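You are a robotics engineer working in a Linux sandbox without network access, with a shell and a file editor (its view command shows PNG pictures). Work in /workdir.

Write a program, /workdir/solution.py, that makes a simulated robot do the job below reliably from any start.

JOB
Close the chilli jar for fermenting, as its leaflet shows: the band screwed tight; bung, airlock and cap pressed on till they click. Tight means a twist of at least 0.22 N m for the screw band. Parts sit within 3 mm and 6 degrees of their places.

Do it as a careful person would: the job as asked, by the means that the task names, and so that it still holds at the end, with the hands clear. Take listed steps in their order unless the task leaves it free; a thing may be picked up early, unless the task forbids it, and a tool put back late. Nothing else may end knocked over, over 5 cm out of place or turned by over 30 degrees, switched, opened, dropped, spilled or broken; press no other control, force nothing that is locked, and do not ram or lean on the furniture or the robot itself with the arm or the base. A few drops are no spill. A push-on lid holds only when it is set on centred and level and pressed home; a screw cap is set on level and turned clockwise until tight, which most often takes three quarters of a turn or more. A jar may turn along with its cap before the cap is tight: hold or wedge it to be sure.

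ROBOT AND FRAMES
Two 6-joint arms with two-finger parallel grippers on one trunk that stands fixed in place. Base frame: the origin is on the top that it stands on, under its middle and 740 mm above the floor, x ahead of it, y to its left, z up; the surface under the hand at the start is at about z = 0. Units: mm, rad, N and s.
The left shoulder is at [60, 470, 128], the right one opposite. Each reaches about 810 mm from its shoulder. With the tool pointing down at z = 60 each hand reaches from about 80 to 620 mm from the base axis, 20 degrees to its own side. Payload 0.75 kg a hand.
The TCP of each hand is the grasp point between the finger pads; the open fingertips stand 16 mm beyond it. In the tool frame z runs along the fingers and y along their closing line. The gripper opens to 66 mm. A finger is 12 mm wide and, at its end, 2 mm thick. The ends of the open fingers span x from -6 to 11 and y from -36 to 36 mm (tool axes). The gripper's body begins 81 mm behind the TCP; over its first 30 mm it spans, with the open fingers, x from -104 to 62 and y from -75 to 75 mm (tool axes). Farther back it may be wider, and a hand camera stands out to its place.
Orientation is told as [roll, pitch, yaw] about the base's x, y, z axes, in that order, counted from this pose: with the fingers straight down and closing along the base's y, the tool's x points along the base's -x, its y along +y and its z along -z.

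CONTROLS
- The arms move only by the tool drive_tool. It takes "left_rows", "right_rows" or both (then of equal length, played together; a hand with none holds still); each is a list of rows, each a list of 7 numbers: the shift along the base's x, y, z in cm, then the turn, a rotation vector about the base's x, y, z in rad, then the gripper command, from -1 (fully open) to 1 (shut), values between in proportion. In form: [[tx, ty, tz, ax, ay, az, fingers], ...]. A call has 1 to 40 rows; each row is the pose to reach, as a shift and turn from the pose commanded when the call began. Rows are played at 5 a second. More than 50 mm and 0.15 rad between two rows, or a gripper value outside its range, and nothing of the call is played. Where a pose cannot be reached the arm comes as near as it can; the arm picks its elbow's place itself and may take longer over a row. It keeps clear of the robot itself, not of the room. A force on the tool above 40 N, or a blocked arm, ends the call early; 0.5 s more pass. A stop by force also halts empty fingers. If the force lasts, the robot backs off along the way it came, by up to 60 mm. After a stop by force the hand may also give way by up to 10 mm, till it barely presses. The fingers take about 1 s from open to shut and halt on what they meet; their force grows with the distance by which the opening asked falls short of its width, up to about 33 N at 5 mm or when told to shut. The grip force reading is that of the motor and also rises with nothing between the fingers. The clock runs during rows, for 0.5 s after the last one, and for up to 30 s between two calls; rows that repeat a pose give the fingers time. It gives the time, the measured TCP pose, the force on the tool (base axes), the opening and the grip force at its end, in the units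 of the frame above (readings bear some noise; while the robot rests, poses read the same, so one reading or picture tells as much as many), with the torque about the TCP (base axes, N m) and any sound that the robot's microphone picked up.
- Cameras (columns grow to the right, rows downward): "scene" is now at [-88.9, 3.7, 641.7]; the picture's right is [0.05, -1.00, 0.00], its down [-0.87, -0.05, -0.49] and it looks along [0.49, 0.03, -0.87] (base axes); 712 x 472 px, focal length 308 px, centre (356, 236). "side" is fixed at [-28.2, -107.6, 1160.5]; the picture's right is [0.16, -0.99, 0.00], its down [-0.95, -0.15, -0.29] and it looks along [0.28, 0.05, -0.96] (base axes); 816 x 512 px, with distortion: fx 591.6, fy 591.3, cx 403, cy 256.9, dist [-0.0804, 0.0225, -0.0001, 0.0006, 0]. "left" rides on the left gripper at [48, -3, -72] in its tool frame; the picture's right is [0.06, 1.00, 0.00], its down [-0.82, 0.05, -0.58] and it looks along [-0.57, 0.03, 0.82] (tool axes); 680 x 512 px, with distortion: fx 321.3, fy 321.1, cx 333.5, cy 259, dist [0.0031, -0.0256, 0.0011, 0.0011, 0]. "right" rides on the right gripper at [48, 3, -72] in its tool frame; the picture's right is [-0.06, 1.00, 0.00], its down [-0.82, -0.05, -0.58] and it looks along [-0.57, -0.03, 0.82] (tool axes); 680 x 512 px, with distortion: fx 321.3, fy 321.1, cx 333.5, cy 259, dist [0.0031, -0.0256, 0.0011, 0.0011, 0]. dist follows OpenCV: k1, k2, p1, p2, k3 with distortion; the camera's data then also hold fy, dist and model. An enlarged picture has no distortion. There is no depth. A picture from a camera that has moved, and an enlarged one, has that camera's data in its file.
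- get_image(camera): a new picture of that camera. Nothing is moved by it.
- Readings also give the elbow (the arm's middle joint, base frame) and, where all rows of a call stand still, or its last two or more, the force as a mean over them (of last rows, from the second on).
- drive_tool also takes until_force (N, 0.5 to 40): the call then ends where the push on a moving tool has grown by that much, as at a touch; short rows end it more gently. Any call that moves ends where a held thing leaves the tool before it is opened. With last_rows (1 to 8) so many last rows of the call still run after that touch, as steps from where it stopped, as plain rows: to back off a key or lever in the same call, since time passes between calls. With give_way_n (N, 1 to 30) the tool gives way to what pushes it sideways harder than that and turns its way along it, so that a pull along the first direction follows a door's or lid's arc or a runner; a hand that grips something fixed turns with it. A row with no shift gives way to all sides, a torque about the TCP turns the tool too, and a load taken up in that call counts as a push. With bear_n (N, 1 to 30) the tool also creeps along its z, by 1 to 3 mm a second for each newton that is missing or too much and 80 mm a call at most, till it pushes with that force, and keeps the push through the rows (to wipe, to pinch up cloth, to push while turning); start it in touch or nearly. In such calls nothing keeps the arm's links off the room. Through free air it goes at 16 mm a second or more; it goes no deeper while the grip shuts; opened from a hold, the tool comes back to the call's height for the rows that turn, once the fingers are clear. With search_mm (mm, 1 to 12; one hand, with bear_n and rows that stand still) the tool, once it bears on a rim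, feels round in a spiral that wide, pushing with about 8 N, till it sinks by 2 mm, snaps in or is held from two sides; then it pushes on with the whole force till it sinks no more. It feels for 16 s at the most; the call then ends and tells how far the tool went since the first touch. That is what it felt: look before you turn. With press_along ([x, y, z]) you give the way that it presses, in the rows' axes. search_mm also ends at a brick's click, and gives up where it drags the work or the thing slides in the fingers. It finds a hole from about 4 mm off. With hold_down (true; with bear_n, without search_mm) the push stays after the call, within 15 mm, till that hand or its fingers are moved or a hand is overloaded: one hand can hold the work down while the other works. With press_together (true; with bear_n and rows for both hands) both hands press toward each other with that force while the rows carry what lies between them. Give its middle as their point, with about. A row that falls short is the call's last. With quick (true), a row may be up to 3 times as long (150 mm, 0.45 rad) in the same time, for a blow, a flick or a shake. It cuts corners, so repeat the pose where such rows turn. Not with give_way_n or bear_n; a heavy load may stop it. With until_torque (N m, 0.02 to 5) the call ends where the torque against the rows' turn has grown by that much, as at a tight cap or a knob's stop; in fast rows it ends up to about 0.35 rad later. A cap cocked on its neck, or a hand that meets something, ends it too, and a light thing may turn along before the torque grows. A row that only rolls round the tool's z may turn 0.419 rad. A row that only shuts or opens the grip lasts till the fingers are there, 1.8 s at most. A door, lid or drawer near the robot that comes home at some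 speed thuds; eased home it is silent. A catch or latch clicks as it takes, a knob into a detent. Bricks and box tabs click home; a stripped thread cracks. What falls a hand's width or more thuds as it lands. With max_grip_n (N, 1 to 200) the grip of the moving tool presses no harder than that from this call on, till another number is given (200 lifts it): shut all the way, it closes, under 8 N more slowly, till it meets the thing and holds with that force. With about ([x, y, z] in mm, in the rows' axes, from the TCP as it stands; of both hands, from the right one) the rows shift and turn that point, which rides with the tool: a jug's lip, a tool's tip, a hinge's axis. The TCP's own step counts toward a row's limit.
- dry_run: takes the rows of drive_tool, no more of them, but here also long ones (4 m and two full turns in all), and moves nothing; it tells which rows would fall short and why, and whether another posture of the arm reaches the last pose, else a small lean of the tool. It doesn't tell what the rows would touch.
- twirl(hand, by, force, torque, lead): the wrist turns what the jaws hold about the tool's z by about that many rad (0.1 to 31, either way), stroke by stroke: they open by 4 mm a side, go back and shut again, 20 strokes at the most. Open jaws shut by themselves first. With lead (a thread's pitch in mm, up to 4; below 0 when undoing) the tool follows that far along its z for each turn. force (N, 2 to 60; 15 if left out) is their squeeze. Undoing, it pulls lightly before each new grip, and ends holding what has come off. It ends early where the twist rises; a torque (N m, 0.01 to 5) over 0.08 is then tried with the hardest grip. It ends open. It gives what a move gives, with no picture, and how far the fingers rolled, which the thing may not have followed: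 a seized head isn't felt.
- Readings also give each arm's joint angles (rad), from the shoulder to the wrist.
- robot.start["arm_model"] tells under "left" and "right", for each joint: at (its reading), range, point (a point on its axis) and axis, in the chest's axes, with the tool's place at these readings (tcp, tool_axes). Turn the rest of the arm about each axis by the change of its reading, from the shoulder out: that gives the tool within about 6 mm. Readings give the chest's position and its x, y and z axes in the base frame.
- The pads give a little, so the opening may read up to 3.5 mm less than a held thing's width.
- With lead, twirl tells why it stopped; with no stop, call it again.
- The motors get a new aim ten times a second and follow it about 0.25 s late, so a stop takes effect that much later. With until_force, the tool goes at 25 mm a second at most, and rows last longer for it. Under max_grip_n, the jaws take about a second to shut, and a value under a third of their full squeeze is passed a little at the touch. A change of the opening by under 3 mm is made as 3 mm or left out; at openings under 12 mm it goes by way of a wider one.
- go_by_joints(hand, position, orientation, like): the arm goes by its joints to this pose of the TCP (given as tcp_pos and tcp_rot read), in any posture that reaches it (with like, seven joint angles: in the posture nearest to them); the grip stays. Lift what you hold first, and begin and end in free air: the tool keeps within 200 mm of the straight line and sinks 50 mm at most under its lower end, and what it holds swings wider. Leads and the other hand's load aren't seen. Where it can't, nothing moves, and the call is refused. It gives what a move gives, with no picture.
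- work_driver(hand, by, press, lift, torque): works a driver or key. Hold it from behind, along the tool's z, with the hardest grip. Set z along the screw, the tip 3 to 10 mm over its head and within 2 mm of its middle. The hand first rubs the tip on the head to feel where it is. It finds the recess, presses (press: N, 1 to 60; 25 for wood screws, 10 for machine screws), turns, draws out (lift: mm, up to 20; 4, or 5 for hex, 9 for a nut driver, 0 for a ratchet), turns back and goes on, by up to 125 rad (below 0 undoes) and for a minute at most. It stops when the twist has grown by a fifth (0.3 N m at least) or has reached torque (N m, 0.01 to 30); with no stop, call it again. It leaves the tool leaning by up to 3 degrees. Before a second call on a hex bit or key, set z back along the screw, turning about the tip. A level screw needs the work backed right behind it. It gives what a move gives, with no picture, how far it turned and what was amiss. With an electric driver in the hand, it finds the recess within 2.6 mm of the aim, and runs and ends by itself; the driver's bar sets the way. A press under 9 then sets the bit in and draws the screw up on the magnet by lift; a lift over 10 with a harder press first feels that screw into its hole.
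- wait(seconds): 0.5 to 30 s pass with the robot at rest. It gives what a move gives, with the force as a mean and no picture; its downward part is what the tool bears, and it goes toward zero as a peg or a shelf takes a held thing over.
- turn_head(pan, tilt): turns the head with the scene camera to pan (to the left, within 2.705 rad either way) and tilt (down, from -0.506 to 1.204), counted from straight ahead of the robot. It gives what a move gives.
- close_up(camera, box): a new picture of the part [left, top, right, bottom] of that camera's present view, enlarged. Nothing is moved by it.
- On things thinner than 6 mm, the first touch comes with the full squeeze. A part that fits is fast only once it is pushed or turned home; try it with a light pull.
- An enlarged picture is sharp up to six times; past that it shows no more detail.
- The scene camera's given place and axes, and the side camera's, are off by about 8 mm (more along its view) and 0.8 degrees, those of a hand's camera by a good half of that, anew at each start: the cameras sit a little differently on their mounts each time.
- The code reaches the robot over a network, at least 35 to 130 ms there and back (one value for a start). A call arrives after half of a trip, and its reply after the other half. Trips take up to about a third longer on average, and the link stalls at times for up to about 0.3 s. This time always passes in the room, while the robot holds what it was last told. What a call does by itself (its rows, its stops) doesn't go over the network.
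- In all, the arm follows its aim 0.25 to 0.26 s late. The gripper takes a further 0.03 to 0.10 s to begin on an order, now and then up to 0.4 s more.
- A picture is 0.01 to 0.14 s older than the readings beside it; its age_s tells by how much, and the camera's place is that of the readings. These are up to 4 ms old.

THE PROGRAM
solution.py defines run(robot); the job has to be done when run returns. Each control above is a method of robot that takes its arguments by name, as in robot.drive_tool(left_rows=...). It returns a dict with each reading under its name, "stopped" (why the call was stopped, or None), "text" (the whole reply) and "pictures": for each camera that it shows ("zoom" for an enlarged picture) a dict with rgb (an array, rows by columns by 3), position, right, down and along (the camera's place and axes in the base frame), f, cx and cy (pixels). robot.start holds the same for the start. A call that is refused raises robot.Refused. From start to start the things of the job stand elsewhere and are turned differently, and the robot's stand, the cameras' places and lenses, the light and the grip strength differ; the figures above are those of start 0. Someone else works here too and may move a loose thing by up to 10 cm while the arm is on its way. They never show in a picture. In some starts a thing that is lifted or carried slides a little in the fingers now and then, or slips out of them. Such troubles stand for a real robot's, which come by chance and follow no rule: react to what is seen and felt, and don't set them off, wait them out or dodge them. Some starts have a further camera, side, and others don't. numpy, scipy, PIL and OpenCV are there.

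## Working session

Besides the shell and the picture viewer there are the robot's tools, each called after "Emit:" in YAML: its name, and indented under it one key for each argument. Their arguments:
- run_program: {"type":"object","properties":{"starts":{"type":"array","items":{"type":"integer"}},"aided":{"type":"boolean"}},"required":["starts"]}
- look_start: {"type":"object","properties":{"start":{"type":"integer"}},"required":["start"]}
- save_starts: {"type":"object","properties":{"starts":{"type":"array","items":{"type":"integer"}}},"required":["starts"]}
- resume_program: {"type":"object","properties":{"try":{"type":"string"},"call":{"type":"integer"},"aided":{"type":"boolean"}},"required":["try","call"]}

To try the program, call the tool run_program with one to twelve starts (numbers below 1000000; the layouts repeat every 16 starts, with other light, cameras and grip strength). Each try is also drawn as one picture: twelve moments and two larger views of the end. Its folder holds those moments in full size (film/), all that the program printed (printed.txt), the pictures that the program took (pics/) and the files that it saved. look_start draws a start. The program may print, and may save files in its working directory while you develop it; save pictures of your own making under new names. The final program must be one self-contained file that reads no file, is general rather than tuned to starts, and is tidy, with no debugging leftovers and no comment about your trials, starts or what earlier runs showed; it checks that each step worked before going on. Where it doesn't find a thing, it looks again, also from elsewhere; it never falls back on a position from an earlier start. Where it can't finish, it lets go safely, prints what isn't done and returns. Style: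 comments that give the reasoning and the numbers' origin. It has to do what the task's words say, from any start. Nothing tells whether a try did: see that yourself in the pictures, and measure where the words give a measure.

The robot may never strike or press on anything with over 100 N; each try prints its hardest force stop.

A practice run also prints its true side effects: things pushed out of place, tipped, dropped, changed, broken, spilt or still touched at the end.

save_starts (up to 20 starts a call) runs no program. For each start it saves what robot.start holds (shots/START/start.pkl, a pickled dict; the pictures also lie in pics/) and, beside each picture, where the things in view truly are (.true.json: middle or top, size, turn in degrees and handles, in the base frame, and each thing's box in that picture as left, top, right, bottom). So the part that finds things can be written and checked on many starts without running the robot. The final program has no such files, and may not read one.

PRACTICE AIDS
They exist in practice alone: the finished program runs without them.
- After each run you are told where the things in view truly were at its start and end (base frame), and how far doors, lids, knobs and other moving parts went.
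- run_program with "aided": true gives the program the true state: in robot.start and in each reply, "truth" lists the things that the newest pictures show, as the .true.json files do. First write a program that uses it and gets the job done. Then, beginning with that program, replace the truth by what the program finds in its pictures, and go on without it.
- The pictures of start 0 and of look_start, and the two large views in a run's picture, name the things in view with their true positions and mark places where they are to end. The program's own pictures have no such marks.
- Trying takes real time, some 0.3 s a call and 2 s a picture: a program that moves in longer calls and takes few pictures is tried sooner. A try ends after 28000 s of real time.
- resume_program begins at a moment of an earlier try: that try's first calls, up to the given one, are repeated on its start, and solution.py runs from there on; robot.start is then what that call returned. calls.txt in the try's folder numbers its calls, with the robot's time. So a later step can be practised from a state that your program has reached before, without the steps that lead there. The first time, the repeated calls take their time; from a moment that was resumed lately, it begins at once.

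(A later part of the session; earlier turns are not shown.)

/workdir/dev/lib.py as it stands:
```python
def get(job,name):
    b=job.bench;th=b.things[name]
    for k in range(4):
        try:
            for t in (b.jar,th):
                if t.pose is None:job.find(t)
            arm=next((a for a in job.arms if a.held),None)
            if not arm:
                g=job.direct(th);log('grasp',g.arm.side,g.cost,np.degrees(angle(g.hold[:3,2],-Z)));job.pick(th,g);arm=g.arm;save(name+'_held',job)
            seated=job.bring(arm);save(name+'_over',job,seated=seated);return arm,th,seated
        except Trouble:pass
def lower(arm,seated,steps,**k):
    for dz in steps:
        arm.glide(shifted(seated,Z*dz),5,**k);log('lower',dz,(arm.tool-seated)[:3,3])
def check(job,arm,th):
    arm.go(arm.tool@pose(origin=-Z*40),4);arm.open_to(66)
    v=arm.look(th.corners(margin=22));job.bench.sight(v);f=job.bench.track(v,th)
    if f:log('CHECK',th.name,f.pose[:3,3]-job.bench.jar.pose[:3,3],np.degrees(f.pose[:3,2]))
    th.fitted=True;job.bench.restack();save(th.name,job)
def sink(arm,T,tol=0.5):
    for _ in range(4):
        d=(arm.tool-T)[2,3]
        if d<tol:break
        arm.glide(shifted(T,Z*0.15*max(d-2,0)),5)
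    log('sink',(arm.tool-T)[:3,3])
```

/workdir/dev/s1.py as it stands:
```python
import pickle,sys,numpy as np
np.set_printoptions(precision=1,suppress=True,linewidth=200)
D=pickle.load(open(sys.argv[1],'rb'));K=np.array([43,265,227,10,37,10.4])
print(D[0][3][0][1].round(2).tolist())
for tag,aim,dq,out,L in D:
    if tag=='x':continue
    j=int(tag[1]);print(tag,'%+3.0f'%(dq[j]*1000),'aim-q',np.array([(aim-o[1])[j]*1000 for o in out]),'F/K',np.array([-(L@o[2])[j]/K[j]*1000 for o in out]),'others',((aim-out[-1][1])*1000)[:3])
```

Emit:
resume_program:
  try: "024_start0"
  call: 269

```text
start 0: the program ran to its end; ended at 566 s after 184 calls; force stops 0; side effects: fj bung is still touched; picture: runs/025_start0/film.png
truly, at the start (base frame, mm): chilli jar middle [244.0, 145.0, 53.0], turned 110.0 degrees; stoneware weight middle [338.0, 231.0, 11.0], turned -140.0 degrees; rubber seal middle [140.0, 297.0, 18.0], turned 55.0 degrees; lid insert middle [382.0, 151.0, 9.0], turned -54.0 degrees; airlock float middle [292.0, -2.0, 18.0], turned -159.0 degrees; screw band middle [383.0, 362.0, 10.0], turned -52.0 degrees; rubber bung middle [447.0, -39.0, 9.0], turned 165.0 degrees; airlock middle [201.0, -90.0, 16.0], turned -40.0 degrees; airlock cap middle [203.0, 41.0, 7.0], turned -119.0 degrees; oak stave middle [377.0, -425.0, 49.0], turned 180.0 degrees; fermenting jar leaflet middle [614.0, 255.0, 133.0], turned -89.0 degrees; oak stave middle [377.0, -387.0, 49.0], turned 180.0 degrees; oak stave middle [423.0, -425.0, 49.0], turned 180.0 degrees; oak stave middle [377.0, -349.0, 49.0], turned 180.0 degrees; oak stave middle [423.0, -387.0, 49.0], turned 180.0 degrees; top hoop middle [255.0, -470.0, 7.0], turned 90.0 degrees
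truly, at the end (base frame, mm): chilli jar middle [243.0, 145.0, 53.0], turned 84.0 degrees; stoneware weight middle [244.0, 145.0, 91.0], turned 105.0 degrees; lid insert middle [243.0, 145.0, 112.0], turned -51.0 degrees; airlock float middle [292.0, -2.0, 18.0], turned -159.0 degrees; screw band middle [243.0, 145.0, 105.0], turned 109.0 degrees; rubber bung middle [447.0, -35.0, 69.0], turned 164.0 degrees; airlock middle [201.0, -90.0, 16.0], turned -40.0 degrees; airlock cap middle [203.0, 41.0, 7.0], turned -119.0 degrees; airlock holder middle [370.0, -15.0, 13.0], turned -90.0 degrees; coffee tower leaflet middle [586.0, -200.0, 133.0], turned 90.0 degrees; oak stave middle [377.0, -425.0, 49.0], turned 180.0 degrees; oak stave middle [377.0, -387.0, 49.0], turned 180.0 degrees; oak stave middle [423.0, -425.0, 49.0], turned 180.0 degrees; oak stave middle [377.0, -349.0, 49.0], turned 180.0 degrees; oak stave middle [423.0, -387.0, 49.0], turned 180.0 degrees; oak stave middle [423.0, -349.0, 49.0], turned 180.0 degrees
```

```bash
cd /workdir && python3 dev/s1.py runs/025_start0/D.pkl
```

```text
[1.01, 0.99, 0.43, -0.26, 1.46, -2.39]
j1  -5 aim-q [-29.7] F/K [-7.1] others [  4.1 -29.7  35.5]
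j1  -5 aim-q [-42.9] F/K [2.2] others [  3.7 -42.9  25.7]
j1  -5 aim-q [-42.4 -40.  -43.4] F/K [-11.5 -10.1  -8.5] others [  3.1 -43.4  35.4]
j1  -5 aim-q [-47.1] F/K [-10.1] others [  3.1 -47.1  28.4]
j1  -5 aim-q [-43.1] F/K [4.1] others [  3.  -43.1  17.3]
j1  -5 aim-q [-49.8 -49.6 -46.5] F/K [5.3 6.  4.6] others [  3.3 -46.5  29.3]
j1  -5 aim-q [-52.2] F/K [-10.] others [  2.7 -52.2  64.8]
j1  +5 aim-q [-44.4] F/K [2.4] others [  2.9 -44.4  33.7]
j1  +5 aim-q [-43.] F/K [-8.4] others [  2.3 -43.   22.9]
j1  +5 aim-q [-34.7 -34.5 -35.3] F/K [-8.  -8.6 -7.2] others [  2.2 -35.3  30.5]
j1  +5 aim-q [-32.] F/K [7.8] others [  2.4 -32.   31.2]
j1  +5 aim-q [-33.9] F/K [6.7] others [  2.6 -33.9  46.3]
j1  +5 aim-q [-20.6 -27.4 -26.7] F/K [6.9 6.4 0.8] others [  2.  -26.7  23.9]
j1  +5 aim-q [-28.3] F/K [-7.3] others [  2.2 -28.3  29.5]
j1  +5 aim-q [-24.1] F/K [1.7] others [  2.2 -24.1  10.3]
j1  +5 aim-q [-31.4 -30.7 -27.2] F/K [-7.3 -6.6 -6. ] others [  1.6 -27.2  28.3]
j1  +5 aim-q [-19.2] F/K [3.9] others [  1.9 -19.2  21.6]
j1  +5 aim-q [-35.] F/K [-8.] others [  2.  -35.   43.7]
j1  -5 aim-q [-45.9] F/K [3.8] others [  1.9 -45.9  20.2]
j1  -5 aim-q [-49.] F/K [-3.3] others [  2.  -49.   18.3]
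j1  -5 aim-q [-42.5 -39.6 -40.4] F/K [-5.4 -4.3 -4.1] others [  1.4 -40.4  12.5]
j1  -5 aim-q [-35.7] F/K [2.5] others [  1.1 -35.7  -1.3]
j1  -5 aim-q [-41.5] F/K [-9.] others [  1.5 -41.5  20.5]
j1  -5 aim-q [-33.  -34.4 -35.2] F/K [-10.1 -10.6  -9.5] others [  1.4 -35.2   7.4]
j1  -5 aim-q [-42.4] F/K [2.6] others [  1.1 -42.4  41.8]
j1  -5 aim-q [-46.] F/K [5.8] others [  1.6 -46.   29.2]
j1  -5 aim-q [-45.  -45.7 -46.3] F/K [-9.5 -9.7 -8.8] others [  1.  -46.3  37.3]
J1 +35 aim-q [-17.9 -18.1 -18.6 -17.3] F/K [2.8 2.4 1.5 1.4] others [  0.6 -17.3  17.8]
J1 -35 aim-q [-49.6 -47.4 -45.8 -48.8] F/K [-0.1  0.5  0.5  0.4] others [  0.4 -48.8  20.5]
J1 +35 aim-q [-20.  -23.2 -20.8 -25.1] F/K [ 3.6  4.5  3.6 -0.4] others [  0.8 -25.1  25.1]
J1 -35 aim-q [-67.3 -63.9 -64.3 -64.8] F/K [6.4 4.4 4.  3.4] others [ -0.2 -64.8  61.4]
j2  -5 aim-q [47.8] F/K [-15.1] others [ -0.8 -37.5  47.8]
j2  -5 aim-q [43.] F/K [-10.9] others [ -0.1 -42.3  43. ]
j2  -5 aim-q [75.2 57.5 53.2] F/K [8.8 9.1 8.6] others [ -0.1 -44.   53.2]
j2  -5 aim-q [29.9] F/K [12.8] others [ -0.7 -48.4  29.9]
j2  -5 aim-q [52.9] F/K [-12.1] others [ -0.3 -48.1  52.9]
j2  -5 aim-q [66.8 63.8 60. ] F/K [6.2 8.  7.3] others [ -0.7 -50.2  60. ]
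j2  -5 aim-q [54.9] F/K [10.8] others [ -0.5 -52.2  54.9]
j2  +5 aim-q [22.] F/K [-9.7] others [ -0.8 -43.9  22. ]
j2  +5 aim-q [28.9] F/K [16.3] others [ -0.5 -46.4  28.9]
j2  +5 aim-q [31.1 31.9 31.7] F/K [12.2 13.1 11.8] others [ -0.3 -45.2  31.7]
j2  +5 aim-q [25.1] F/K [13.9] others [ -0.7 -45.5  25.1]
j2  +5 aim-q [33.1] F/K [13.7] others [ -0.8 -50.   33.1]
j2  +5 aim-q [33.2 33.2 32.2] F/K [15.  14.3 13.2] others [ -0.8 -47.1  32.2]
j2  +5 aim-q [31.9] F/K [-6.7] others [ -0.8 -43.1  31.9]
j2  +5 aim-q [25.4] F/K [15.7] others [ -0.8 -44.6  25.4]
j2  +5 aim-q [2.  3.2 7.4] F/K [16.9 16.5 14.6] others [ -0.5 -37.6   7.4]
j2  +5 aim-q [21.5] F/K [-8.8] others [ -0.4 -35.1  21.5]
j2  +5 aim-q [8.6] F/K [15.5] others [ -0.2 -37.3   8.6]
j2  -5 aim-q [36.2] F/K [-12.4] others [ -0.5 -38.7  36.2]
j2  -5 aim-q [52.1] F/K [-16.6] others [ -0.3 -37.2  52.1]
j2  -5 aim-q [20.6 21.3 19.8] F/K [12.2 11.5 10.2] others [ -0.3 -37.   19.8]
j2  -5 aim-q [12.1] F/K [16.2] others [ -0.6 -36.8  12.1]
j2  -5 aim-q [23.8] F/K [-12.9] others [ -0.2 -38.7  23.8]
j2  -5 aim-q [21.7 21.3 22.5] F/K [-11.7 -12.3 -11. ] others [ -0.4 -35.7  22.5]
j2  -5 aim-q [35.5] F/K [-4.8] others [ -1.  -35.8  35.5]
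j2  -5 aim-q [34.5] F/K [1.] others [ -0.4 -33.2  34.5]
j2  -5 aim-q [26.1 25.4 23.7] F/K [13.1 13.6 12.3] others [ -0.4 -42.   23.7]
J2 +35 aim-q [25.9 24.4 24.3 24.8] F/K [9.3 9.2 8.4 7.8] others [ -0.4 -42.1  24.8]
J2 -35 aim-q [33.  41.  34.8 38.3] F/K [-13.1 -11.9 -11.   -9.9] others [ -0.  -39.6  38.3]
J2 +35 aim-q [51.7 51.  51.  57.4] F/K [-3.3 -2.9 -2.7 -2.2] others [  0.  -43.4  57.4]
J2 -35 aim-q [51.2 57.7 56.9 54. ] F/K [-12.  -13.1 -12.3 -10.9] others [ -0.7 -39.2  54. ]
j0  -5 aim-q [-5.8] F/K [-24.6] others [ -5.8 -43.8  33. ]
j0  -5 aim-q [-5.7] F/K [-19.] others [ -5.7 -45.5  36.8]
j0  -5 aim-q [-6.4 -6.3 -5.3] F/K [9.5 4.3 5.8] others [ -5.3 -42.2  46.3]
j0  -5 aim-q [-5.4] F/K [-11.4] others [ -5.4 -44.6  30.2]
j0  -5 aim-q [-4.5] F/K [-26.] others [ -4.5 -42.   16.5]
j0  -5 aim-q [-5.9 -6.3 -5.4] F/K [20.2 14.4 12.1] others [ -5.4 -37.3  44.5]
j0  -5 aim-q [-7.1] F/K [7.3] others [ -7.1 -38.1  52.1]
j0  +5 aim-q [-1.7] F/K [4.2] others [ -1.7 -38.9  53.9]
j0  +5 aim-q [2.8] F/K [-34.2] others [  2.8 -46.5  27.6]
j0  +5 aim-q [5.5 5.3 4.8] F/K [2.9 6.3 9.7] others [  4.8 -43.3  42.7]
j0  +5 aim-q [4.5] F/K [4.8] others [  4.5 -44.7  46.7]
j0  +5 aim-q [3.9] F/K [32.6] others [  3.9 -48.8  75.1]
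j0  +5 aim-q [3.3 3.6 3.4] F/K [-11.    1.9  10. ] others [  3.4 -46.6  55.5]
j0  +5 aim-q [5.3] F/K [-11.4] others [  5.3 -47.7  42.9]
j0  +5 aim-q [5.1] F/K [11.3] others [  5.1 -47.4  64.7]
j0  +5 aim-q [5.  4.8 4.4] F/K [-14.2   9.   10.4] others [  4.4 -43.2  22.6]
j0  +5 aim-q [4.] F/K [-9.2] others [  4.  -44.3  26.2]
j0  +5 aim-q [5.] F/K [-1.7] others [  5.  -43.5  25.5]
j0  -5 aim-q [0.2] F/K [-15.1] others [  0.2 -45.2  25.3]
j0  -5 aim-q [-4.9] F/K [-29.7] others [ -4.9 -42.8  19.3]
j0  -5 aim-q [-5.2 -5.3 -5.2] F/K [ -9.5 -21.6   7.8] others [ -5.2 -36.   40.9]
j0  -5 aim-q [-6.4] F/K [-20.2] others [ -6.4 -38.2  41.5]
j0  -5 aim-q [-7.] F/K [-9.9] others [ -7.  -38.9  37.2]
j0  -5 aim-q [-6.6 -6.1 -6.2] F/K [10.   8.9  3.4] others [ -6.2 -37.1  28.6]
j0  -5 aim-q [-7.] F/K [-0.5] others [ -7.  -38.7  34.6]
j0  -5 aim-q [-7.4] F/K [-15.] others [ -7.4 -37.2  30.9]
j0  -5 aim-q [-6.9 -7.2 -6.9] F/K [-30.8 -25.5 -22.7] others [ -6.9 -35.   16.5]
J0 +35 aim-q [-1.1 -1.1 -1.2 -1.2] F/K [19.2 17.6 18.5 13.7] others [ -1.2 -33.3  24.5]
J0 -35 aim-q [-3.4 -3.  -3.2 -3.5] F/K [22.2  3.7 -6.9 -3.6] others [ -3.5 -33.4  31.9]
J0 +35 aim-q [1.6 1.4 1.5 1.4] F/K [-24.5 -18.3 -15.7 -14.8] others [  1.4 -35.6  25.5]
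J0 -35 aim-q [-1.7 -1.7 -1.7 -1.5] F/K [-13.7  -4.   -7.5  -6.2] others [ -1.5 -35.5  37.4]
```

```bash
cd /workdir; wc -l src/*.py dev/*.py; cat build.py
```

```text
   128 src/a_geom.py
   127 src/b_shapes.py
   284 src/c_vision.py
   114 src/d_survey.py
   152 src/e_arm.py
    72 src/f_room.py
   236 src/g_bench.py
   241 src/h_hands.py
    53 src/i_job.py
    10 dev/a1.py
    19 dev/a2.py
    50 dev/a3.py
    15 dev/a4.py
    10 dev/a5.py
    12 dev/a6.py
    19 dev/d1.py
    10 dev/d2.py
    30 dev/d3.py
    38 dev/d4.py
     8 dev/d5.py
     8 dev/d6.py
    33 dev/d7.py
    20 dev/d8.py
    49 dev/dl.py
    51 dev/f1.py
    13 dev/fake.py
    20 dev/g1.py
     7 dev/g2.py
    38 dev/geo.py
    70 dev/hooks.py
    14 dev/k1.py
     7 dev/k2.py
    21 dev/kin.py
    25 dev/lib.py
  1407 dev/main.py
     5 dev/mv.py
    19 dev/off.py
    10 dev/p1.py
     7 dev/s1.py
     9 dev/shapes.py
    27 dev/t1.py
   135 dev/vis.py
    30 dev/x1.py
    21 dev/x2.py
    29 dev/x3.py
    21 dev/x4.py
    36 dev/x5.py
    24 dev/x6.py
    23 dev/x7.py
  3807 total
import glob,sys
src=''.join(open(f).read() for f in sorted(glob.glob('/workdir/src/[a-z]_*.py')))
open('/workdir/dev/main.py','w').write(src.rstrip()+'\n')
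if len(sys.argv)>1:
    if sys.argv[1]=='final':open('/workdir/solution.py','w').write(src.rstrip()+'\n')
    else:open('/workdir/solution.py','w').write(src+open('/workdir/dev/hooks.py').read()+'\n'+open('/workdir/dev/lib.py').read()+'\n'+open('/workdir/dev/'+sys.argv[1]).read())
```

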